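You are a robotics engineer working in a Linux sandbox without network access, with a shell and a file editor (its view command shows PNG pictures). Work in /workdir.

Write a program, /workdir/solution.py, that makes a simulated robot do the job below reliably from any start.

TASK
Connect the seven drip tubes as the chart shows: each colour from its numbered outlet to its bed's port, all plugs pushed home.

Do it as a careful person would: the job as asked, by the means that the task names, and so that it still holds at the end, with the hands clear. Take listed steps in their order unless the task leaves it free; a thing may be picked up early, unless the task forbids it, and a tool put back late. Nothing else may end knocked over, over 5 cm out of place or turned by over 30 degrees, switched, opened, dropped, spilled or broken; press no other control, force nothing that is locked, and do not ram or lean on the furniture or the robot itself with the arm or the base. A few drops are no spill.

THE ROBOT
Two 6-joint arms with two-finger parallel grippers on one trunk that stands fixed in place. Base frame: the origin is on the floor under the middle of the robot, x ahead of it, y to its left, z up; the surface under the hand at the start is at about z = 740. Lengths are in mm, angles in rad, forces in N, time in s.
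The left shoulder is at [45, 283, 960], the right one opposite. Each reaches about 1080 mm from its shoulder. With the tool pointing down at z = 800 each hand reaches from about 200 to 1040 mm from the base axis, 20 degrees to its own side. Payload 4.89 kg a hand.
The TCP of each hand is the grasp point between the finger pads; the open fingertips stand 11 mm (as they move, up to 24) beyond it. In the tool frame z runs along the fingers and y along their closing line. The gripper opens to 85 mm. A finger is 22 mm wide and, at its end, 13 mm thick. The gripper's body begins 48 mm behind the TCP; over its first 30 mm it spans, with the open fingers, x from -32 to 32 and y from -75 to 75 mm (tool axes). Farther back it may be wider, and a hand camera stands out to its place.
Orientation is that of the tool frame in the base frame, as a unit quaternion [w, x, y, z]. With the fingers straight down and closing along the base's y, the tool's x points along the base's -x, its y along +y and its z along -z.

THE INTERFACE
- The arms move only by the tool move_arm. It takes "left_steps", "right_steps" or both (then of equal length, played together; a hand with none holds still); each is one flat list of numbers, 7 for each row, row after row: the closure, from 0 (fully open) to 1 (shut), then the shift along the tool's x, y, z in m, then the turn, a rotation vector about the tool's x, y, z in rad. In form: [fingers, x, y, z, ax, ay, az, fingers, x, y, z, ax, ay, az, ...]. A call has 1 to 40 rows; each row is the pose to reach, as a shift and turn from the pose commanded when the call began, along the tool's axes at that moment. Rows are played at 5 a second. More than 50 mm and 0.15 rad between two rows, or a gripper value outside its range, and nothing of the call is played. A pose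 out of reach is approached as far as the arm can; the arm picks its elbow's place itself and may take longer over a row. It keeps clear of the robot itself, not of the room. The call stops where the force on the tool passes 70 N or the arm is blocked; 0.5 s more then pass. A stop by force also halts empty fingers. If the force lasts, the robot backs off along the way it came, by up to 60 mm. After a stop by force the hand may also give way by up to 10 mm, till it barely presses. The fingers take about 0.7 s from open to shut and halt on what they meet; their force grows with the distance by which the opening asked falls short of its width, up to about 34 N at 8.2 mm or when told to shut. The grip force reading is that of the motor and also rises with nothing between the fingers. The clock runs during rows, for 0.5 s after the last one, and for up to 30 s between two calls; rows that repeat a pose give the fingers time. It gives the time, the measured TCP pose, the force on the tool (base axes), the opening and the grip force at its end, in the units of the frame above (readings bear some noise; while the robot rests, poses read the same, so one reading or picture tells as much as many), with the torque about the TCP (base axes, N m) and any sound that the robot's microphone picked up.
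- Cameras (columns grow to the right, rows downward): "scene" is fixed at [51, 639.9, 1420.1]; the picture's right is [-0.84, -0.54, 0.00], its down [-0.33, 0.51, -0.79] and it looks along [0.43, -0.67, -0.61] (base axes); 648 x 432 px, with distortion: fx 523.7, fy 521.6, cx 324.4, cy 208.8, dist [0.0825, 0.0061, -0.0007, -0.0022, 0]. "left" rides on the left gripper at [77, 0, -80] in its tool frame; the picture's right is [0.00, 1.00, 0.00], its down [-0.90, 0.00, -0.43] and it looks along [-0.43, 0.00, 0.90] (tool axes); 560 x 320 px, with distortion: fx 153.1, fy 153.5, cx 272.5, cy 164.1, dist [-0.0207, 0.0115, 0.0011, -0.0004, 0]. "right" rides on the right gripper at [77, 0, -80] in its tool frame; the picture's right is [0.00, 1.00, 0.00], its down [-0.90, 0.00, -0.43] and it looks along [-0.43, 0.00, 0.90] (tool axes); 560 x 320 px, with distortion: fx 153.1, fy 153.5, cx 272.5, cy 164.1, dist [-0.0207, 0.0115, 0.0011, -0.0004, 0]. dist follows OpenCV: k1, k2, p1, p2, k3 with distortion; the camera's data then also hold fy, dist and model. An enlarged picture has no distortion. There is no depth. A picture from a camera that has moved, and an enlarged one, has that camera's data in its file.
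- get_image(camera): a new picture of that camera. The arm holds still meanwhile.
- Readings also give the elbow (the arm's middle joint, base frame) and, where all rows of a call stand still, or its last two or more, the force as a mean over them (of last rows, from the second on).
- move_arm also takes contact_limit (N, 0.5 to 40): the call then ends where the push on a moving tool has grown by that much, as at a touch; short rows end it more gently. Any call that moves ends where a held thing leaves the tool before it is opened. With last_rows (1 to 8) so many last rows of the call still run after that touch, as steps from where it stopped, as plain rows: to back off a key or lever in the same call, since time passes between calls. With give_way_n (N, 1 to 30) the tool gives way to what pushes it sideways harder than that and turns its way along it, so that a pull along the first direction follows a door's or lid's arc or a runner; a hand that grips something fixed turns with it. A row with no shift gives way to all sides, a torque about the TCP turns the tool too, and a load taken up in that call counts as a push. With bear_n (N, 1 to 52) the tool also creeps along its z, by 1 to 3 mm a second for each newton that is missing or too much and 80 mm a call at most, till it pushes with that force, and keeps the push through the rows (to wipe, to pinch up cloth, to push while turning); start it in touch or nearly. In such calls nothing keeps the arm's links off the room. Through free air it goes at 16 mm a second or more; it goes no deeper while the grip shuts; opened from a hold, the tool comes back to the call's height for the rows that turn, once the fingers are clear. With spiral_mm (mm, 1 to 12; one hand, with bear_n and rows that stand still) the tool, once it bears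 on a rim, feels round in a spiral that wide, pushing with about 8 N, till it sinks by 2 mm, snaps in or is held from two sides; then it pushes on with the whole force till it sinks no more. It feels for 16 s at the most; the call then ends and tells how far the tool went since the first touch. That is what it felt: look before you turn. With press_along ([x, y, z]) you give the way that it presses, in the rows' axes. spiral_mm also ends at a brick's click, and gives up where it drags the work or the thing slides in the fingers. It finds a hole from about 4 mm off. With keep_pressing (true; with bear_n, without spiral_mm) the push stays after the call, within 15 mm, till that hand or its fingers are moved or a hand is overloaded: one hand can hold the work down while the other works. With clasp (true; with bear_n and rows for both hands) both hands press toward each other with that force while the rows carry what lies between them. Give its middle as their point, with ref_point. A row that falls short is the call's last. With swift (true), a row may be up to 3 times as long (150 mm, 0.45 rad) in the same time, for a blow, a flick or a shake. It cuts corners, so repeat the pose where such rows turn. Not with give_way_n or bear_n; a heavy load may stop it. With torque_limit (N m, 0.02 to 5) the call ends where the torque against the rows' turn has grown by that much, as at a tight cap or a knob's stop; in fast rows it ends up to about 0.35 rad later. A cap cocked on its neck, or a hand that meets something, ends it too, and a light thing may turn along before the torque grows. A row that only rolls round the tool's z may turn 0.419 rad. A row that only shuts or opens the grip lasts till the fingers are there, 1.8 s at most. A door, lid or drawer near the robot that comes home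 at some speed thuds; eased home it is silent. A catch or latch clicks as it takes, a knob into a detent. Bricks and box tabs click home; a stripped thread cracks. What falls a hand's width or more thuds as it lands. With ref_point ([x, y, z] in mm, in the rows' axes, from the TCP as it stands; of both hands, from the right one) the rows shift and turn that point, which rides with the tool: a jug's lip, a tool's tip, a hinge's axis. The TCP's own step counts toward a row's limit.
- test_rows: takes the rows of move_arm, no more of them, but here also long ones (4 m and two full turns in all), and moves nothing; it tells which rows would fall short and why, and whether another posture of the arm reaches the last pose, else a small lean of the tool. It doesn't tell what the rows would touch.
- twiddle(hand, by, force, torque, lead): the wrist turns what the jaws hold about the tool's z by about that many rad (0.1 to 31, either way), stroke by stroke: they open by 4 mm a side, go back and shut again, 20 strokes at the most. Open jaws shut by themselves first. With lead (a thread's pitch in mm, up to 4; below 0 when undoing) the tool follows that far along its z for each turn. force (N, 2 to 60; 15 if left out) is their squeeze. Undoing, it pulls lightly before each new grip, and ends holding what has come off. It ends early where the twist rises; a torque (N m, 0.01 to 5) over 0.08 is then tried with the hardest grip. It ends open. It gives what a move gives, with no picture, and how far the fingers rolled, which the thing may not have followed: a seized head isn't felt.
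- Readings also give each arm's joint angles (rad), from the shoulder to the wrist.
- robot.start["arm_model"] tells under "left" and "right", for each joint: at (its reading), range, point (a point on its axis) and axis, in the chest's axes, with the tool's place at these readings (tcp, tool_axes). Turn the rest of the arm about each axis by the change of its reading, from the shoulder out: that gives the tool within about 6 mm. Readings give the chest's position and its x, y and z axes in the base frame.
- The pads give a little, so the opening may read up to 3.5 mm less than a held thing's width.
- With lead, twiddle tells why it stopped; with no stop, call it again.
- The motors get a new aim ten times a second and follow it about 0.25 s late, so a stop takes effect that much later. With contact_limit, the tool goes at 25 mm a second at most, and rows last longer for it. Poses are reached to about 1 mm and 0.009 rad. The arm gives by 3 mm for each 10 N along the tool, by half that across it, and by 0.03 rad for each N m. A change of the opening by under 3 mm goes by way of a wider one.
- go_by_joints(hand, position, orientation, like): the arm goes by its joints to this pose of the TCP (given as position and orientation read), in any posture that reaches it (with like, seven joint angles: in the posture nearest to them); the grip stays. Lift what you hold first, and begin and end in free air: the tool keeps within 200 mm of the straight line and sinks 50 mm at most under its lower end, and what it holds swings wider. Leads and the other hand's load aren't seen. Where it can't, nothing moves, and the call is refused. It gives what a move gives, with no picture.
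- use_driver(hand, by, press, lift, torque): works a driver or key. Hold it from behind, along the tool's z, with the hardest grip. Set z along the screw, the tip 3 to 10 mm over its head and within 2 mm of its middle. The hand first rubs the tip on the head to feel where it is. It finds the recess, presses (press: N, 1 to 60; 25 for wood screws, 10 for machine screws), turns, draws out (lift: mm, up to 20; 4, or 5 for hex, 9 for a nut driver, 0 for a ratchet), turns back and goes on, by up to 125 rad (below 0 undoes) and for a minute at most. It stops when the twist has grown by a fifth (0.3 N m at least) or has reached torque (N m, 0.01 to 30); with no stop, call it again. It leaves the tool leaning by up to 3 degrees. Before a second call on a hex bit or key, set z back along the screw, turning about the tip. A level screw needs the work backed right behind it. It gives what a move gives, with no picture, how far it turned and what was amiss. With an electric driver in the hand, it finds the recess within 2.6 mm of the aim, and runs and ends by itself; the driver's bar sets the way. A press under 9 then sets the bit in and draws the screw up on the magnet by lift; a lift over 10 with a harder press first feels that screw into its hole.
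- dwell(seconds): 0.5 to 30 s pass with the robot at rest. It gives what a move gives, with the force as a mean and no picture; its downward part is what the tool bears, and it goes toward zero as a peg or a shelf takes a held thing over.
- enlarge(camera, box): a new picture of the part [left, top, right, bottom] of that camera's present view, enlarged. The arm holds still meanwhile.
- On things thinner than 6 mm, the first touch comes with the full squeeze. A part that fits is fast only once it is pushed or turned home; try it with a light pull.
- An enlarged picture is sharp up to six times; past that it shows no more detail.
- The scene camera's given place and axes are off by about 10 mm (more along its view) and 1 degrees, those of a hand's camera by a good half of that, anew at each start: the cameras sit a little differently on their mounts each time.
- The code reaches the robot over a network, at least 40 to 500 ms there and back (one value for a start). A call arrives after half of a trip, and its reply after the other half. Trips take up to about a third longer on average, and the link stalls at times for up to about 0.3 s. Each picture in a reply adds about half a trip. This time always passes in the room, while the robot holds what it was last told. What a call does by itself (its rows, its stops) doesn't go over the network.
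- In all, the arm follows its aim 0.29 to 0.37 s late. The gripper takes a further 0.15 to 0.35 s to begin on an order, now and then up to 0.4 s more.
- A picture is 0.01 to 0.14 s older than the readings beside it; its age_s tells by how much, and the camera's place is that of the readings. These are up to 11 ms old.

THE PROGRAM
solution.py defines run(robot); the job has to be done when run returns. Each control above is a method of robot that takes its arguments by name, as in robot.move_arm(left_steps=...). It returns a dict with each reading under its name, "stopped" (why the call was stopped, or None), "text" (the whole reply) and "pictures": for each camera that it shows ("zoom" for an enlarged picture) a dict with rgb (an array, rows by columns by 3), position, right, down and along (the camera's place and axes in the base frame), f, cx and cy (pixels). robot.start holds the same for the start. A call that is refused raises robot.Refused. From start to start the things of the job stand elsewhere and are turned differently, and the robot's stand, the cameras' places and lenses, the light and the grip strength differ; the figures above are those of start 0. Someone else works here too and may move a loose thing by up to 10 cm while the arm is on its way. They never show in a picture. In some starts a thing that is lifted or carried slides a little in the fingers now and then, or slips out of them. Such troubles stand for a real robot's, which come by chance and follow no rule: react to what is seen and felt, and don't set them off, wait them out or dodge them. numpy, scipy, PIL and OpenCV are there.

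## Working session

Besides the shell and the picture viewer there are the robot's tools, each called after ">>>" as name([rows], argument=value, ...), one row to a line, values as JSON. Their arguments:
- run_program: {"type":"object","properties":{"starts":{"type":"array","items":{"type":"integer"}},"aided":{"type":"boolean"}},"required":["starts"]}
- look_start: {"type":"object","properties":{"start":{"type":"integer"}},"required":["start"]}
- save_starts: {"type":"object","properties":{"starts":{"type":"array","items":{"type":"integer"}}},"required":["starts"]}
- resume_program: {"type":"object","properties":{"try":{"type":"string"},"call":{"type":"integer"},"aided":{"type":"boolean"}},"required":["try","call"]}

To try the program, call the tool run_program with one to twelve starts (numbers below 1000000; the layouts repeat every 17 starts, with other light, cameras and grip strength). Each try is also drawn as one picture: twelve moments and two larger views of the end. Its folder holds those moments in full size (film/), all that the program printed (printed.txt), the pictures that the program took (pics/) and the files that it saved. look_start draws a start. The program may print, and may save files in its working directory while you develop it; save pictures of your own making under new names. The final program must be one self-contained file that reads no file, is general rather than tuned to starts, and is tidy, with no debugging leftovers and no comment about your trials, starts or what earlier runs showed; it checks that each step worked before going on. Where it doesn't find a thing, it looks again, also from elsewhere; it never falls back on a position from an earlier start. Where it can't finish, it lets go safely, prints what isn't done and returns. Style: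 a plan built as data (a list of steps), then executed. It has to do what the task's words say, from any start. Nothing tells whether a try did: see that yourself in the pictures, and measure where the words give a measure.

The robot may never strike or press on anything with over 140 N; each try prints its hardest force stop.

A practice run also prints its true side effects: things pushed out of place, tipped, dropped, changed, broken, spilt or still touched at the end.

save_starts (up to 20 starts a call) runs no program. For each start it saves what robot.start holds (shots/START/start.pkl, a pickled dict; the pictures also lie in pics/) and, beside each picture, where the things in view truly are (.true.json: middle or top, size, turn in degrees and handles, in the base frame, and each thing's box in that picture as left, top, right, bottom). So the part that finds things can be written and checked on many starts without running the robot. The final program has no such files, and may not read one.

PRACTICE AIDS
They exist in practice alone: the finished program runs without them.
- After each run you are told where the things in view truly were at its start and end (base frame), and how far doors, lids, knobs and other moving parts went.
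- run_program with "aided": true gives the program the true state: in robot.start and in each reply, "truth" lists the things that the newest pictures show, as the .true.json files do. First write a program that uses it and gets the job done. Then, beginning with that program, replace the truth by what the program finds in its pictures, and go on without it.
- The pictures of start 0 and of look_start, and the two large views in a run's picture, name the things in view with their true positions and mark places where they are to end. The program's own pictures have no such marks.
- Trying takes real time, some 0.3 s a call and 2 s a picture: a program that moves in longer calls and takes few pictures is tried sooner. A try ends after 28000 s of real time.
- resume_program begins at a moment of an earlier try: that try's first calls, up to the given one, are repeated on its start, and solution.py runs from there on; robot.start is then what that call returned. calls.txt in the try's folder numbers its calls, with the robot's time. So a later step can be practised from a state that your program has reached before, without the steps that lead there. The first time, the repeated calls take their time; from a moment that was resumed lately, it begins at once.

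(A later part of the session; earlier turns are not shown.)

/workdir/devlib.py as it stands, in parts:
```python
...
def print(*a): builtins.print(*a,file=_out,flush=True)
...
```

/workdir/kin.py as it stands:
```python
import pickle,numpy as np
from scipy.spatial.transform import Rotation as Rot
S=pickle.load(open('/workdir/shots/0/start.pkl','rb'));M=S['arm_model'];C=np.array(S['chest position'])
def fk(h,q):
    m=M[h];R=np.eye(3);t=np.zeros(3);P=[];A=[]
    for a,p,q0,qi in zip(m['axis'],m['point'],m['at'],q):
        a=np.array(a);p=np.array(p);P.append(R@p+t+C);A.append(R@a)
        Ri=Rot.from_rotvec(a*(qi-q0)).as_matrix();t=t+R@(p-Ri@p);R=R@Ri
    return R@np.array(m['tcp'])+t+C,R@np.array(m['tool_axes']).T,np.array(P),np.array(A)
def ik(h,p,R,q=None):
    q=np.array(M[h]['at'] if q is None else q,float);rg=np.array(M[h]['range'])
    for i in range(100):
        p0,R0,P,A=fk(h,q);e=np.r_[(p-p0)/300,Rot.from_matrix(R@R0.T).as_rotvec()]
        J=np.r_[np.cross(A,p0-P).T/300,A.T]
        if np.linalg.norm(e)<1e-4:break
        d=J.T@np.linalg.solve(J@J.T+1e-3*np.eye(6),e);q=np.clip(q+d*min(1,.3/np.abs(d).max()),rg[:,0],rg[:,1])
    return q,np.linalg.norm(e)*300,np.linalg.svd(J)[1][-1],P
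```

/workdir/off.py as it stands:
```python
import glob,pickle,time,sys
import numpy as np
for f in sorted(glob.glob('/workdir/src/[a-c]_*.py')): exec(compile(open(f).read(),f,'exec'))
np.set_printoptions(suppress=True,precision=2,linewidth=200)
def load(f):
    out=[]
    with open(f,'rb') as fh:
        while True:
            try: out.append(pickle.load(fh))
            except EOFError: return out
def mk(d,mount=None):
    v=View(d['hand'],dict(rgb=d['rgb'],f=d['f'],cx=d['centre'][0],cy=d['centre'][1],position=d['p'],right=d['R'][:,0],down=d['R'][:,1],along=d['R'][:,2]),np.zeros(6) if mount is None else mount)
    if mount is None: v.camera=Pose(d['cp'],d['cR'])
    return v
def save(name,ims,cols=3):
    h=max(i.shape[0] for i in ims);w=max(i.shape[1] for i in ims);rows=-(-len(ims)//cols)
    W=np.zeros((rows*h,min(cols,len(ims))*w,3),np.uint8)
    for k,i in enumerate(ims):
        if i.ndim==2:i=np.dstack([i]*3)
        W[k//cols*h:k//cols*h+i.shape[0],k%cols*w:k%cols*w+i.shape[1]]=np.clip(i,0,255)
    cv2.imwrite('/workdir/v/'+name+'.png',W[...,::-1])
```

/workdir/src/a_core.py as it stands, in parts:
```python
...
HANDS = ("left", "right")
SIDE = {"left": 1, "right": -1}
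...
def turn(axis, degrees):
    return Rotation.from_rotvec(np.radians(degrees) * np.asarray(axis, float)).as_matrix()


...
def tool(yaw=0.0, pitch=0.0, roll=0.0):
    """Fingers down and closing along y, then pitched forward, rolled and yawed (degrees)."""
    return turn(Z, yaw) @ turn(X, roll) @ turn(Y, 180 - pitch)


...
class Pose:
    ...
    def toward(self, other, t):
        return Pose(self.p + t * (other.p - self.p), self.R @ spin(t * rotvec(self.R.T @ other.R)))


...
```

View /workdir/v/a.png

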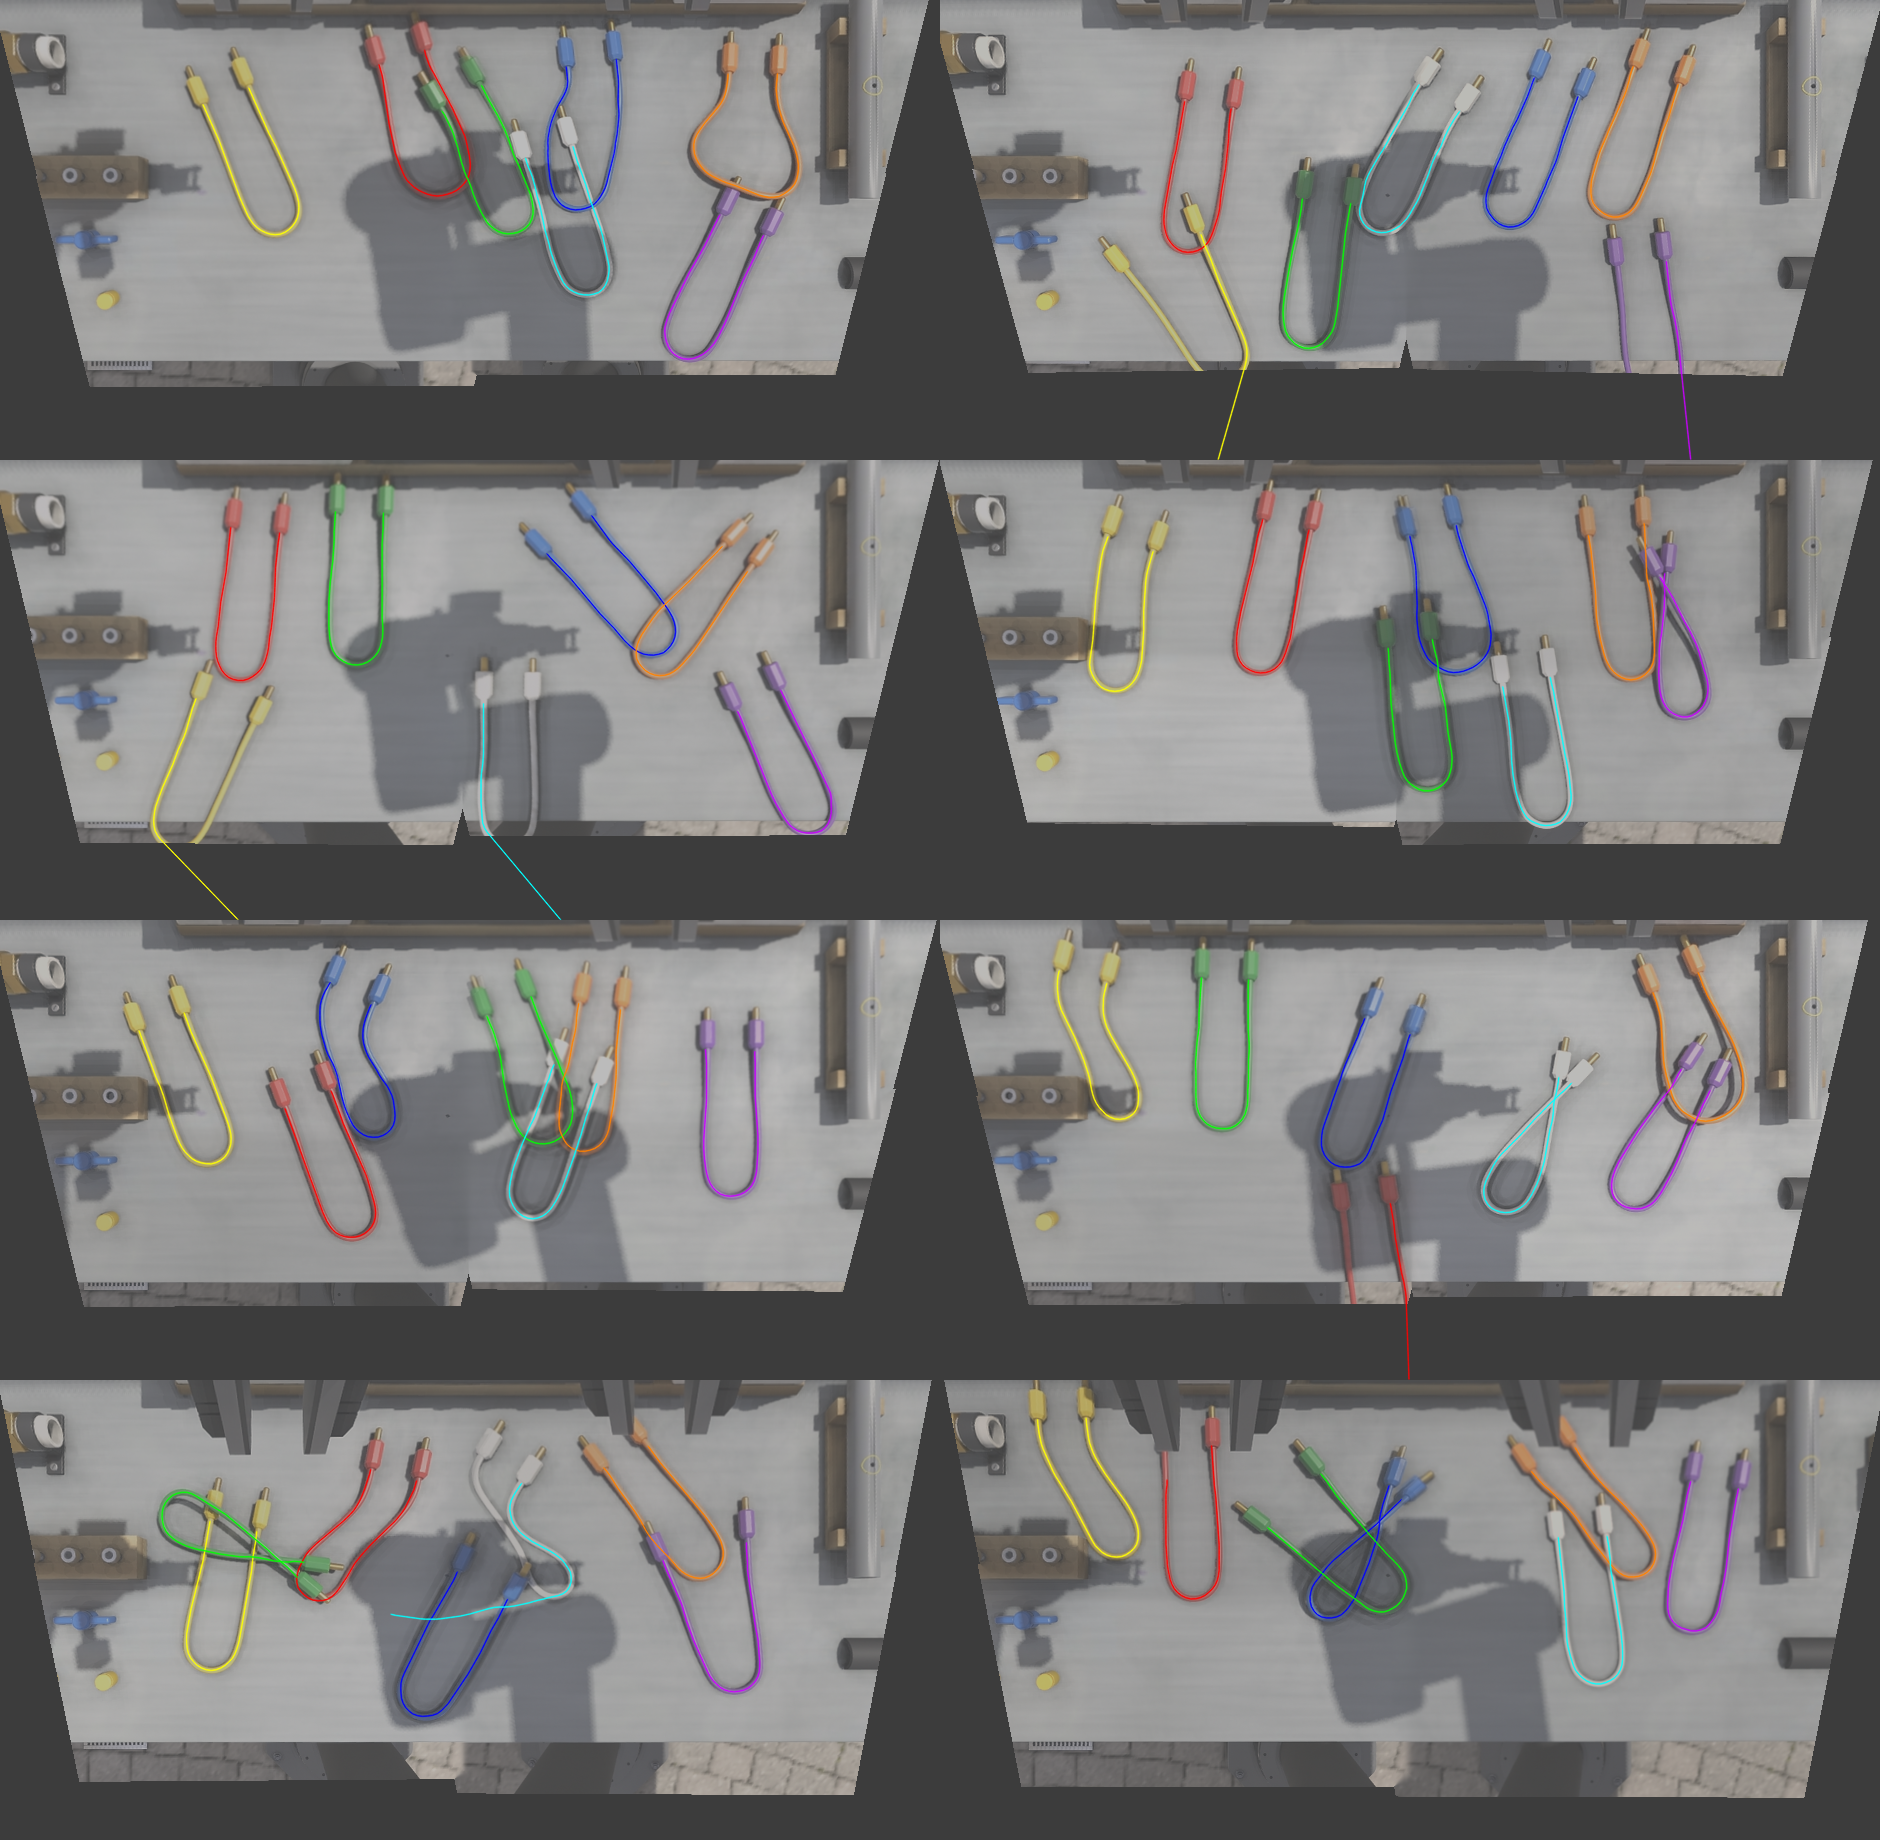

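```bash
cd /workdir; cat > t8.py <<'E'
from off import *
import kin
def hold(pitch): R=tool(0,pitch);return Pose(np.array([-17,0,0.])-15*R[:,2],R)
for x,yc in((890,-30),(690,70),(690,-80)):
  for h,y in(('left',-120),('left',-40),('right',120),('right',40)):
    o=[]
    for pitch,roll in((15,0),(22,0),(30,0),(22,12),(22,22),(30,15)):
        T=Pose(np.array([x+6,yc+y,790.]),turn(X,-SIDE[h]*roll))@hold(pitch)
        q,e,sv,_=kin.ik(h,T.p,T.R);o.append(f'{e:.0f}/{sv:.2f}/{q[3]:.2f}')
    print(x,yc,h,y,o)
print('slerp')
for x in (340,440,690):
  for h in HANDS:
    s=SIDE[h]
    for az,pit in((0,-68),(-25,-68),(25,-68),(0,-55),(0,-80)):
        a=Pose(np.array([x,s*330,1090.]),tool());b=Pose(np.array([x,s*190,990.]),tool(s*(90+az),pit));c=Pose(np.array([x,0,990.]),b.R)
        q=None;sv=[];dq=0;E=0
        for P in [a.toward(b,t) for t in np.linspace(0,1,15)]+[b.toward(c,t) for t in np.linspace(0,1,5)]:
            q2,e,v,J=kin.ik(h,P.p,P.R,q);sv.append(v);E=max(E,e)
            if q is not None:dq=max(dq,np.abs(q2-q).max())
            q=q2
        if h=='right':print(x,h,az,pit,round(E),round(min(sv),2),round(dq,2),q,J[4:,].round())
E
python t8.py | tr -d '\n' | sed 's/\]\([0-9]\)/]\n\1/g; s/slerp/\n/'
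```

```text
890 -30 left -120 ['100/0.02/0.03', '6/0.02/0.03', '0/0.20/0.46', '0/0.22/0.51', '0/0.29/0.68', '0/0.31/0.71']
890 -30 left -40 ['0/0.20/0.49', '0/0.27/0.68', '0/0.33/0.83', '0/0.34/0.84', '0/0.37/0.94', '0/0.40/0.98']
890 -30 right 120 ['0/0.15/0.36', '0/0.24/0.60', '0/0.31/0.76', '0/0.32/0.78', '0/0.36/0.89', '0/0.38/0.93']
890 -30 right 40 ['0/0.29/0.74', '0/0.34/0.89', '0/0.38/1.01', '0/0.38/1.01', '0/0.41/1.09', '0/0.43/1.13']
690 70 left -120 ['0/0.44/1.43', '0/0.45/1.51', '0/0.46/1.58', '0/0.48/1.61', '0/0.49/1.68', '0/0.49/1.69']
690 70 left -40 ['0/0.46/1.60', '0/0.47/1.68', '0/0.47/1.75', '0/0.48/1.77', '0/0.48/1.83', '0/0.49/1.85']
690 70 right 120 ['0/0.35/1.00', '0/0.38/1.10', '0/0.40/1.18', '0/0.43/1.24', '0/0.46/1.34', '0/0.46/1.33']
690 70 right 40 ['0/0.41/1.27', '0/0.43/1.35', '0/0.44/1.42', '0/0.46/1.47', '0/0.48/1.55', '0/0.48/1.55']
690 -80 left -120 ['0/0.34/0.96', '0/0.37/1.06', '0/0.40/1.14', '0/0.42/1.21', '0/0.46/1.32', '0/0.45/1.30']
690 -80 left -40 ['0/0.41/1.24', '0/0.42/1.32', '0/0.44/1.40', '0/0.46/1.44', '0/0.48/1.53', '0/0.48/1.53']
690 -80 right 120 ['0/0.44/1.45', '0/0.45/1.53', '0/0.46/1.60', '0/0.48/1.63', '0/0.49/1.70', '0/0.49/1.71']
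690 -80 right 40 ['0/0.46/1.62', '0/0.47/1.70', '0/0.47/1.77', '0/0.48/1.78', '0/0.48/1.84', '0/0.49/1.86']
340 right 0 -68 0 0.14 0.63 [0.21 0.1  0.   2.56 3.13 0.43 2.08] [[ 279. -367. 1035.] [ 253. -243. 1035.] [ 340. -132. 1043.]]
340 right -25 -68 0 0.23 0.24 [0.21 0.06 0.   2.22 1.77 0.44 1.02] [[ 376. -346. 1129.] [ 349. -222. 1129.] [ 396. -119. 1043.]]
340 right 25 -68 9 0.07 1.14 [0.37 0.24 0.   2.64 3.95 0.88 2.8 ] [[ 246. -339.  993.] [ 200. -221.  993.] [ 284. -119. 1043.]]
340 right 0 -55 0 0.23 0.36 [ 0.29 -0.05  0.    2.47  2.8   0.67  2.04] [[ 287. -346. 1091.] [ 251. -224. 1091.] [ 340. -116. 1071.]]
340 right 0 -80 0 0.06 1.13 [0.16 0.4  0.   2.57 3.72 0.24 2.33] [[ 288. -376.  964.] [ 267. -250.  964.] [ 340. -140. 1015.]]
440 right 0 -68 0 0.17 0.42 [0.16 0.24 0.   2.33 2.93 0.41 1.97] [[ 368. -364. 1045.] [ 348. -239. 1045.] [ 440. -132. 1043.]]
440 right -25 -68 0 0.25 0.16 [0.17 0.26 0.   1.96 1.64 0.46 0.94] [[ 474. -343. 1135.] [ 452. -217. 1135.] [ 496. -119. 1043.]]
440 right 25 -68 0 0.13 0.61 [0.27 0.33 0.   2.44 3.79 0.78 2.72] [[ 327. -340.  996.] [ 294. -217.  996.] [ 384. -119. 1043.]]
440 right 0 -55 0 0.27 0.24 [0.22 0.12 0.   2.25 2.68 0.64 1.94] [[ 374. -343. 1099.] [ 347. -219. 1099.] [ 440. -116. 1071.]]
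440 right 0 -80 0 0.08 0.84 [0.12 0.45 0.   2.35 3.4  0.21 2.19] [[ 374. -374.  975.] [ 358. -248.  975.] [ 440. -140. 1015.]]
690 right 0 -68 0 0.2 0.22 [0.1  0.62 0.   1.64 2.49 0.4  1.82] [[ 605. -360. 1057.] [ 593. -234. 1057.] [ 690. -132. 1043.]]
690 right -25 -68 0 0.25 0.1 [0.11 0.76 0.   1.13 1.23 0.5  0.84] [[ 721. -338. 1143.] [ 707. -212. 1143.] [ 746. -119. 1043.]]
690 right 25 -68 0 0.23 0.37 [0.15 0.64 0.   1.81 3.39 0.69 2.63] [[ 556. -338. 1000.] [ 537. -212. 1000.] [ 634. -119. 1043.]]
690 right 0 -55 0 0.3 0.14 [0.14 0.56 0.   1.58 2.33 0.62 1.81] [[ 610. -337. 1110.] [ 593. -212. 1110.] [ 690. -116. 1071.]]
690 right 0 -80 0 0.1 0.49 [0.07 0.72 0.   1.66 2.79 0.19 1.98] [[ 608. -372.  993.] [ 598. -245.  993.] [ 690. -140. 1015.]]
```

```bash
cd /workdir && ls && cat src/a_core.py
```

```text
ba0.py
cal0.npy
devlib.py
e1.py
e2.py
kin.py
mont.py
montage.py
obs.pkl
off.py
pics
plugdim.py
runs
shots
solution.py
src
start0
t1.py
t2.py
t3.py
t4.py
t5.py
t6.py
t7.py
t8.py
v
import itertools
from dataclasses import dataclass

import cv2
import numpy as np
from scipy import ndimage
from scipy.optimize import least_squares, minimize
from scipy.spatial.transform import Rotation

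# ---------------------------------------------------------------- the job
# The chart: tube colour -> (outlet, bed).
CHART = {
    "red": ("1", "ROSES"), "blue": ("2", "FERNS"), "yellow": ("3", "HEDGE"),
    "green": ("4", "HERBS"), "orange": ("5", "LAWN"), "purple": ("6", "TREE"),
    "white": ("7", "POTS"),
}
# The manifold: each port's place along it (mm to the left of outlet 4).
PORTS = {
    "FERNS": 305, "ROSES": 265, "HEDGE": 225, "HERBS": 185,
    "1": 120, "2": 80, "3": 40, "4": 0, "5": -40, "6": -80, "7": -120,
    "LAWN": -185, "POTS": -225, "TREE": -265,
}
PORT_HEIGHT = 50.0          # bore axes above the bench
BORE_R, RING_R = 4.7, 10.0
TUBE_R, TUBE_LENGTH = 3.0, 330.0
PIN_R, PIN_LENGTH = 3.0, 14.0
PLUG_R, PLUG_PRISM, PLUG_LENGTH = 7.2, 23.0, 28.0

# ---------------------------------------------------------------- the robot
HANDS = ("left", "right")
SIDE = {"left": 1, "right": -1}
OTHER = {"left": "right", "right": "left"}
FINGERTIP = 24.0            # tips of nearly shut fingers beyond the TCP
LENS_F, LENS_CENTRE, LENS_SIZE = 153.3, np.array([272.5, 164.1]), np.array([560, 320])
X, Y, Z = np.eye(3)


class Trouble(Exception):
    """A step did not work out."""


def unit(v):
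    return v / np.linalg.norm(v, axis=-1, keepdims=True)


def turn(axis, degrees):
    return Rotation.from_rotvec(np.radians(degrees) * np.asarray(axis, float)).as_matrix()


def rotvec(R):
    return Rotation.from_matrix(R).as_rotvec()


def spin(v):
    return Rotation.from_rotvec(v).as_matrix()


def frame(x, z):
    """The rotation with this x axis and its z axis as near to z as can be."""
    y = unit(np.cross(z, x))
    return np.column_stack([unit(x), y, np.cross(unit(x), y)])


def tool(yaw=0.0, pitch=0.0, roll=0.0):
    """Fingers down and closing along y, then pitched forward, rolled and yawed (degrees)."""
    return turn(Z, yaw) @ turn(X, roll) @ turn(Y, 180 - pitch)


def closure(opening):
    return float(np.interp(-opening, [-85, -51.4, -34.3, -25.3, -12.8, 0], [0, .4, .6, .7, .84, 1]))


@dataclass
class Pose:
    p: np.ndarray
    R: np.ndarray

    def __matmul__(self, other):
        return Pose(self.p + self.R @ other.p, self.R @ other.R)

    def inv(self):
        return Pose(-self.R.T @ self.p, self.R.T)

    def at(self, points):
        return np.asarray(points, float) @ self.R.T + self.p

    def local(self, points):
        return (np.asarray(points, float) - self.p) @ self.R

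    def shifted(self, d):
        return Pose(self.p + d, self.R)

    def toward(self, other, t):
        return Pose(self.p + t * (other.p - self.p), self.R @ spin(t * rotvec(self.R.T @ other.R)))


CAMERA = Pose(np.array([77.0, 0, -80]), turn(Y, -25.5) @ turn(Z, 90))


def balanced(rgb):
    """The picture as floats, with the cast of its greys taken out."""
    image = rgb.astype(np.float32) + 2
    pixels = image[::4, ::4].reshape(-1, 3)
    pixels = pixels[(pixels.min(1) > 40) & (pixels.max(1) < 250) & (pixels.max(1) < 1.45 * pixels.min(1))]
    if len(pixels) > 100:
        image /= np.median(pixels / pixels.mean(1, keepdims=True), axis=0)
    return image


def lookup(image, pixels):
    """The image's values at these (column, row) places."""
    flat = pixels.reshape(-1, 2).astype(np.float32)
    rows = np.concatenate([flat, np.zeros((1024 - len(flat) % 1024, 2), np.float32)]).reshape(-1, 1024, 2)
    out = cv2.remap(image, rows, None, cv2.INTER_LINEAR, borderMode=cv2.BORDER_REPLICATE)
    return out.reshape(-1, *image.shape[2:])[:len(flat)].reshape(pixels.shape[:-1] + image.shape[2:])


class View:
    """An enlarged picture of a hand camera, with the camera's place."""

    def __init__(self, hand, picture, mount):
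        self.hand, self.rgb, self.f = hand, picture["rgb"], picture["f"]
        self.image = balanced(self.rgb)
        self.centre = np.array([picture["cx"], picture["cy"]])
        axes = np.column_stack([picture[k] for k in ("right", "down", "along")])
        self.nominal = Pose(np.array(picture["position"], float), Rotation.from_matrix(axes).as_matrix())
        self.tool = self.nominal @ CAMERA.inv()
        self.set_mount(mount)

    def set_mount(self, mount):
        self.camera = self.nominal @ Pose(mount[:3], spin(mount[3:]))

    def project(self, points):
        q = self.camera.local(points)
        return q[..., :2] / np.maximum(q[..., 2:], 1e-3) * self.f + self.centre

    def rays(self, pixels):
        q = (np.asarray(pixels, float) - self.centre) / self.f
        return unit(np.concatenate([q, np.ones_like(q[..., :1])], -1) @ self.camera.R.T)

    def sees(self, points, margin=1):
        u = self.project(points)
        return ((u >= margin) & (u <= np.array(self.rgb.shape[1::-1]) - 1 - margin)).all(-1)

    def sample(self, image, points):
        """The image's values where these points of the room appear."""
        return lookup(image, self.project(points))


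class Arms:
    """Moves in the base frame, readings and pictures."""

    def __init__(self, robot):
        self.robot = robot
        self.grip = {h: 1.0 if robot.start[h + "_finger_force"] > 10 else closure(robot.start[h + "_opening"])
                     for h in HANDS}
        self.mount = {h: np.zeros(6) for h in HANDS}
        self.pose, self.heard = {}, ""
        self.read(robot.start)

    def read(self, reply):
        self.reply = reply
        self.heard += "".join(line for line in reply["text"].splitlines() if "heard" in line)
        for h in HANDS:
            R = Rotation.from_quat(np.roll(reply[h + "_orientation"], -1)).as_matrix()
            self.pose[h] = Pose(np.array(reply[h + "_position"], float), R)

    def opening(self, hand):
        return self.reply[hand + "_opening"]

    def force(self, hand):
        return np.array(self.reply[hand + "_ft_force"])

    def rows(self, hand, origin, poses):
        steps = [origin.inv() @ pose for pose in poses]
        return [float(v) for s in steps for v in (self.grip[hand], *(s.p / 1000), *rotvec(s.R))]

    def path(self, ways, step):
        """Rows through each hand's way points, the hands keeping pace with each other."""
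        out = {h: [] for h in ways}
        here = {h: self.pose[h] for h in ways}
        for goals in zip(*ways.values()):
            legs = [here[h].inv() @ goal for h, goal in zip(ways, goals)]
            n = max(max(np.linalg.norm(leg.p) / step, np.linalg.norm(rotvec(leg.R)) / min(.14, step / 200))
                    for leg in legs)
            n = max(1, int(np.ceil(n)))
            for h, goal in zip(ways, goals):
                out[h] += [here[h].toward(goal, (i + 1) / n) for i in range(n)]
                here[h] = goal
        return out

    def move(self, ways, step=45.0, settle=0, **options):
        """Move along {hand: pose or list of poses}; returns why it stopped early, or None."""
        ways = {h: w if isinstance(w, list) else [w] for h, w in ways.items()}
        path = {h: rows + rows[-1:] * settle for h, rows in self.path(ways, step).items()}
        origin = dict(self.pose)
        for i in range(0, len(path[next(iter(path))]), 40):
            steps = {h + "_steps": self.rows(h, origin[h], path[h][i:i + 40]) for h in path}
            self.read(self.robot.move_arm(**steps, **options))
            if self.reply["stopped"]:
                return self.reply["stopped"]
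            origin = {h: path[h][i:i + 40][-1] for h in path}
        return None

    def fingers(self, hand, opening):
        self.grip[hand] = closure(opening)
        self.move({hand: self.pose[hand]}, settle=1)

    def look(self, hand, point, zoom):
        """An enlarged picture round this point of the room."""
        q = (self.pose[hand] @ CAMERA).local(point)
        half = LENS_SIZE / 2 / zoom
        middle = np.clip(q[:2] / max(q[2], 1) * LENS_F + LENS_CENTRE, half, LENS_SIZE - half)
        box = [int(round(v)) for v in (*(middle - half), *(middle + half))]
        view = View(hand, self.robot.enlarge(camera=hand, box=box)["pictures"]["zoom"], self.mount[hand])
        self.pose[hand] = view.tool
        return view
```

```bash
cd /workdir && cat src/b_manifold.py && cat src/c_bench.py && cat src/dev.py && cat e2.py && cat off.py
```

```text
# ---------------------------------------------------------------- seeing the manifold
def yellowness(image):
    r, g, b = np.moveaxis(image, -1, 0)
    return (np.minimum(r, 1.25 * g) + g) / 2 - b


def port_places():
    return np.array([[0, y, 0] for y in PORTS.values()], float)


def disc(radius, size, pitch):
    r = np.hypot(*(np.indices((2 * size + 1,) * 2) - size)) * pitch
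    return np.clip((radius - r) / pitch + .5, 0, 1).astype(np.float32)


def ring_kernel(pitch, surround):
    """Weights that compare a port's brass ring with its bore, and with the block round it."""
    size = int((17 if surround else 8) / pitch)
    bore = disc(BORE_R, size, pitch)
    ring = disc(RING_R - 1 if surround else BORE_R + 2, size, pitch) - bore
    rest = bore + disc(17, size, pitch) - disc(13, size, pitch) if surround else bore - disc(BORE_R - 2, size, pitch)
    return ring / ring.sum() - rest / rest.sum()


def face_grid(manifold, ys, zs):
    y, z = np.meshgrid(ys, zs)
    return manifold.at(np.stack([np.zeros_like(y), y, z], -1))


def find_manifold(views, bench):
    """Sweep the row of ports through the room; returns its pose and how many ports it explains."""
    pitch, kernel = 2.5, ring_kernel(2.5, True)
    ys, zs = np.arange(-600, 650, pitch), np.arange(-30, 31, pitch)
    brass = [np.clip(yellowness(v.image) / (v.image.mean(2) + 30), 0, .6) for v in views]
    offsets = np.round(port_places()[:, 1] / pitch).astype(int)
    best = (0.0, None)
    for x, yaw in itertools.product(np.arange(400, 1000, 10.0), np.arange(-9, 10, 3.0)):
        plane = Pose(np.array([x, 0, bench + PORT_HEIGHT]), turn(Z, yaw))
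        grid = face_grid(plane, ys, zs)
        rings = 0
        for view, image in zip(views, brass):
            response = cv2.filter2D(view.sample(image, grid) * view.sees(grid).astype(np.float32), -1, kernel)
            rings = rings + np.clip(cv2.dilate(response, np.ones((3, 3))) / .2, 0, 1)
        score = sum(np.roll(rings, -k, axis=1) for k in offsets)
        i, j = np.unravel_index(score.argmax(), score.shape)
        if score[i, j] > best[0]:
            best = (score[i, j], Pose(grid[i, j], plane.R))
    return best[1], best[0]


def find_bore(view, manifold, y, reach):
    """The pixel of the bore that is expected within reach (mm) of this place on the manifold, or None."""
    pitch = .25
    span = np.arange(-reach - 8, reach + 8 + pitch / 2, pitch)
    grid = face_grid(manifold, y + span, span)
    if not view.sees(manifold.at([[0, y + a, b] for a in (-9, 9) for b in (-9, 9)])).all():
        return None
    patch = view.sample(view.image, grid)
    brass, kernel = yellowness(patch), ring_kernel(pitch, False)
    response = cv2.matchTemplate(brass, kernel, cv2.TM_CCORR)
    i, j = np.unravel_index(response.argmax(), response.shape)
    if not (0 < i < len(response) - 1 and 0 < j < len(response) - 1):
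        return None
    shift = [(a - c) / (2 * (a - 2 * b + c)) for a, b, c in (response[i, j - 1:j + 2], response[i - 1:i + 2, j])]
    centre = np.array([0, y - reach + (j + shift[0]) * pitch, -reach + (i + shift[1]) * pitch])
    angle = np.linspace(0, 2 * np.pi, 16, endpoint=False)
    circle = np.stack([0 * angle, np.cos(angle), np.sin(angle)], -1)
    inner, outer = yellowness(view.sample(view.image, manifold.at(centre + np.array([3.5 * circle, 6.2 * circle]))))
    step = outer - inner
    if np.median(step) < 12 or step.min() < .35 * np.median(step):
        return None
    return view.project(manifold.at(centre))


def calibrate(views, guess):
    """Fit the manifold's pose and both camera mounts to the bores seen.

    Returns the pose, the mounts, and for each hand the number of pictures that agree with them.
    """
    spread = np.array([4, 4, 4, .01, .01, .01])

    def unpack(v):
        mounts = {h: v[4 + 6 * i:10 + 6 * i] * spread for i, h in enumerate(HANDS)}
        for view in views:
            view.set_mount(mounts[view.hand])
        return Pose(guess.p + v[:3], turn(Z, v[3]) @ guess.R), mounts

    def misses(v):
        pose = unpack(v)[0]
        return [view.project(pose.at(np.outer(list(bores), Y))) - list(bores.values()) for view, bores in seen]

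    def residuals(v):
        """A shift common to one picture's bores counts once: it comes from that picture's pose reading."""
        return np.concatenate([v[4:]] + [np.r_[m.mean(0) / .4, (m - m.mean(0)).ravel() / .2] for m in misses(v)])

    v = np.zeros(16)
    for reach, scale in ((16, 10.0), (6, 3.0), (2, 1.5)):
        pose = unpack(v)[0]
        seen = [(view, {y: find_bore(view, pose, y, reach) for y in PORTS.values()}) for view in views]
        seen = [(view, {y: b for y, b in bores.items() if b is not None}) for view, bores in seen]
        seen = [(view, bores) for view, bores in seen if len(bores) >= 2]
        v = least_squares(residuals, v, loss="soft_l1", f_scale=scale).x
    agree = [view.hand for (view, _), m in zip(seen, misses(v)) if np.median(np.linalg.norm(m, axis=1)) < 1]
    return *unpack(v), {h: agree.count(h) for h in HANDS}


# ---------------------------------------------------------------- seeing the tubes on the bench
# colour: its hue, the spread of that, and its least saturation
HUES = {"red": (358, 11, .33), "orange": (25, 8, .33), "yellow": (52, 8, .33), "green": (128, 25, .25),
        "blue": (220, 12, .37), "purple": (275, 20, .25), "brass": (38, 6, .3)}


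def ramp(x, low, high):
    return np.clip((x - low) / (high - low), 0, 1)


def likeness(view, colour):
    """For each pixel, from 0 to 1: how much it looks like this colour."""
    hue, saturation, value = cv2.split(cv2.cvtColor(view.image, cv2.COLOR_RGB2HSV))
    hue -= 6 * ramp(np.float32(view.rgb[..., 0]), 242, 253)     # overexposed red drifts towards yellow
    if colour == "white":
        return ramp(saturation, .3, .18) * ramp(value, 50, 80)
    middle, width, least = HUES[colour]
    off = np.abs((hue - middle + 180) % 360 - 180)
    return ramp(off, width + 4, width) * ramp(saturation, least - .06, least + .06) * ramp(value, 15, 30)


def across(d):
    return np.stack([-d[..., 1], d[..., 0]], -1)


def heading(angle):
    return np.stack([np.cos(angle), np.sin(angle)], -1)


class BenchMap:
    """The bench from above, one cell to the mm, in the manifold's x and y."""
    CORNER, SHAPE = np.array([-440, -430]), (460, 940)

    def __init__(self, views, manifold):
        x, y = np.indices(self.SHAPE) + self.CORNER[:, None, None]
        cells = manifold.at(np.stack([x, y, 0 * x + TUBE_R + 1 - PORT_HEIGHT], -1))
        self.maps, total = dict.fromkeys([*HUES, "white", "thing"], 0.0), 1e-9
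        for view in views:
            u = view.project(cells)
            weight = ramp(np.minimum(u, np.array(view.rgb.shape[1::-1]) - 1 - u).min(-1), 0, 300) ** 8
            weight = (weight * 1e12).astype(np.float32)
            for name, layer in self.layers(view).items():
                self.maps[name] = self.maps[name] + weight * view.sample(layer, cells)
            total = total + weight
        self.maps = {name: np.float32(layer / total) for name, layer in self.maps.items()}

    @staticmethod
    def layers(view):
        layers = {colour: likeness(view, colour) for colour in HUES}
        grey = view.image.mean(2)
        around = cv2.medianBlur(np.clip(grey, 0, 255).astype(np.uint8), 41) + 1.0
        sunlit = np.percentile(grey, 75)
        brighter = ramp(grey / around, 1.03, 1.13) * np.maximum(ramp(grey / around, 2.2, 1.8), ramp(grey / sunlit, 1.04, 1.1))
        layers["white"] = (likeness(view, "white") * brighter).astype(np.float32)
        layers["thing"] = np.maximum(ramp(1 - view.image.min(2) / view.image.max(2), .35, .5), ramp(grey / sunlit, .2, .12))
        return layers

    def value(self, name, points):
        return lookup(self.maps[name], (points - self.CORNER)[..., ::-1])

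    def mean(self, name, points, directions, along, aside):
        """The layer's mean over a pattern of offsets, laid at each point in its direction."""
        sideways = across(directions)
        places = np.array([points + a * directions + b * sideways for a in along for b in aside])
        return self.value(name, places).mean(0)

    def plugness(self, colour, rears, directions):
        """How much it looks as if a plug began at these points and pointed this way."""
        body = self.mean(colour, rears, directions, (7, 13, 19, 25), (-5, 0, 5))
        beside = self.mean(colour, rears, directions, (-6, 8, 22, 36), (-11, 11))
        neck = self.mean(colour, rears, directions, (-9, -5, 34, 39), (-6, 6))
        pin = self.mean("brass", rears, directions, (32, 35, 38), (-1, 1))
        tail = self.mean(colour, rears, directions, (-8, -14, -20), (-1, 1))
        ahead = self.mean(colour, rears, directions, (47, 53), (-1, 1))
        return (body - beside - neck) * (.5 + .2 * pin + .3 * (tail - ahead))

    def tubeness(self, colour, points, directions):
        core = self.mean(colour, points, directions, (-1, 1), (-1.5, 0, 1.5))
        return core - .7 * self.mean(colour, points, directions, (0,), (-5.5, 5.5))

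    def plugs(self, colour, most=4):
        """The likeliest plugs of this colour: rear points, headings and scores."""
        solid = cv2.blur(self.maps[colour], (9, 9))[::2, ::2]
        middles = np.argwhere(solid > .7) * 2.0 + self.CORNER
        middles = middles[::len(middles) // 1500 + 1]
        angles = np.tile(np.radians(np.arange(0, 360, 10.0)), len(middles))
        rears = np.repeat(middles, 36, axis=0) - 16 * heading(angles)
        scores, found = self.plugness(colour, rears, heading(angles)), []
        while len(found) < most and scores.size and scores.max() > .2:
            k = scores.argmax()
            found.append((rears[k], angles[k], scores[k]))
            scores[np.linalg.norm(rears + 16 * heading(angles) - rears[k] - 16 * heading(angles[k]), axis=1) < 12] = 0
        return found

    def follow(self, colour, rear, angle):
        """Follow a tube from this plug, keeping the best ways at each step. Returns its score and its line."""
        step, bends = 5.0, np.radians(np.arange(-20, 21, 4.0))
        lines, angles, scores = rear[None, None], np.array([angle + np.pi]), np.zeros(1)
        best = (-np.inf, None)
        for n in range(1, int(1.1 * TUBE_LENGTH / step)):
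            parent = np.repeat(np.arange(len(scores)), len(bends))
            bend = np.tile(bends, len(scores))
            angles = angles[parent] + bend
            tips = lines[parent, -1] + step * heading(angles)
            scores = scores[parent] + self.tubeness(colour, tips, heading(angles)) - 4 * bend ** 2
            order = np.argsort(-scores)
            states = np.round(np.c_[tips / 1.5, angles / .1])[order] @ [1e6, 1e3, 1]
            kept = order[np.sort(np.unique(states, return_index=True)[1])[:100]]
            lines = np.concatenate([lines[parent[kept]], tips[kept, None]], 1)
            retraced = (np.linalg.norm(lines[:, :-8] - lines[:, -1:], axis=2) < 4).any(1)
            angles, scores = angles[kept], scores[kept] - retraced
            if n * step > .88 * TUBE_LENGTH:
                ended = scores / n + .3 * self.plugness(colour, lines[:, -1], heading(angles))
                if ended.max() > best[0]:
                    best = (ended.max(), lines[ended.argmax()])
        return best

    def tube(self, colour):
        """The middle line of this colour's tube from plug to plug, or None."""
        best = (.55, None)
        for rear, angle, plugness in self.plugs(colour):
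            score, line = self.follow(colour, rear, angle)
            if score + .3 * plugness > best[0]:
                best = (score + .3 * plugness, line)
            if best[0] > 1.25:
                break
        self.score = best[0]
        return best[1]

# ---- development aids
import pickle, builtins, time
_out=open('out.txt','w')
np.set_printoptions(suppress=True,precision=1,linewidth=200)
def log(*a): builtins.print(*a,file=_out,flush=True)
LOG=[]
def keep(tag,**k):
    LOG.append(dict(tag=tag,**k))
    with open('log.pkl','ab') as f: pickle.dump(LOG[-1],f)
def vd(v): return dict(hand=v.hand,rgb=v.rgb,f=v.f,centre=v.centre,p=v.nominal.p,R=v.nominal.R,cp=v.camera.p,cR=v.camera.R)
def ypr(R): return Rotation.from_matrix(R@tool().T).as_euler('ZXY',degrees=True)[[0,2,1]]*[1,-1,1]
def tr(r,name): return [(t['name'][-4:],t['centre'],t.get('yaw'),t.get('tilt'),t.get('corners','')) for t in r.get('truth',[]) if t['name'].startswith(name)]
def st(A,h,tag=''):
    l=A.reply; log(tag,l['clock'],h,(l['stopped'] or '')[:150],A.pose[h].p,ypr(A.pose[h].R),'F',l[h+'_ft_force'],'open',l[h+'_opening'],l[h+'_finger_force'],A.heard)
def aimed(point, azimuth, dip, twist, distance):
    R = tool(azimuth, 64.5 - dip) @ CAMERA.R @ turn(Z, twist)
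    return Pose(point - distance * R[:, 2], R) @ CAMERA.inv()
def run(robot):
    A=Arms(robot)
    for h in HANDS: A.grip[h]=closure(16)
    A.move({h:Pose(np.array([340,170*SIDE[h],1030.]),tool(0,35)) for h in HANDS},settle=1)
    V=[A.look(h,[640,130*SIDE[h],790],2.5) for h in HANDS]
    for v in V: keep('first',v=vd(v))
    t=time.process_time(); m,sc=find_manifold(V,740); log(m.p,sc,time.process_time()-t)
    V=[]
    for az,el,tw,d in [(0,25,0,240),(-35,30,-25,220),(-25,35,25,220),(0,35,35,210),(0,55,0,220),(0,35,-35,210),(25,35,-25,220),(35,30,25,220)]:
        aim={'left':m.at([0,190,0]),'right':m.at([0,-150,0])}
        A.move({h:aimed(aim[h],az,el,tw,d) for h in HANDS},settle=3); st(A,'left')
        V+=[A.look(h,aim[h],2.6) for h in HANDS]
    for v in V: keep('cal',v=vd(v))
    t=time.process_time(); m,A.mount,n=calibrate(V,m); log(m.p,np.degrees(rotvec(m.R)),n,time.process_time()-t,{h:np.r_[x[:3],np.degrees(x[3:])] for h,x in A.mount.items()})
    keep('manifold',p=m.p,R=m.R,mount=A.mount)
    Y0={'left':235,'right':-145}
    A.move({h:Pose(m.at([-185,Y0[h],300]),m.R@tool(0,-5)@CAMERA.R)@CAMERA.inv() for h in HANDS},settle=3); st(A,'left')
    for h in HANDS:
        for x in (-90,-280): keep('survey',v=vd(A.look(h,m.at([x,Y0[h],-50]),2.6)))
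import glob,pickle,time,sys
import numpy as np
for f in sorted(glob.glob('/workdir/src/[a-c]_*.py')): exec(compile(open(f).read(),f,'exec'))
np.set_printoptions(suppress=True,precision=2,linewidth=200)
def load(f):
    out=[]
    with open(f,'rb') as fh:
        while True:
            try: out.append(pickle.load(fh))
            except EOFError: return out
def mk(d,mount=None):
    v=View(d['hand'],dict(rgb=d['rgb'],f=d['f'],cx=d['centre'][0],cy=d['centre'][1],position=d['p'],right=d['R'][:,0],down=d['R'][:,1],along=d['R'][:,2]),np.zeros(6) if mount is None else mount)
    if mount is None: v.camera=Pose(d['cp'],d['cR'])
    return v
def save(name,ims,cols=3):
    h=max(i.shape[0] for i in ims);w=max(i.shape[1] for i in ims);rows=-(-len(ims)//cols)
    W=np.zeros((rows*h,min(cols,len(ims))*w,3),np.uint8)
    for k,i in enumerate(ims):
        if i.ndim==2:i=np.dstack([i]*3)
        W[k//cols*h:k//cols*h+i.shape[0],k%cols*w:k%cols*w+i.shape[1]]=np.clip(i,0,255)
    cv2.imwrite('/workdir/v/'+name+'.png',W[...,::-1])
```

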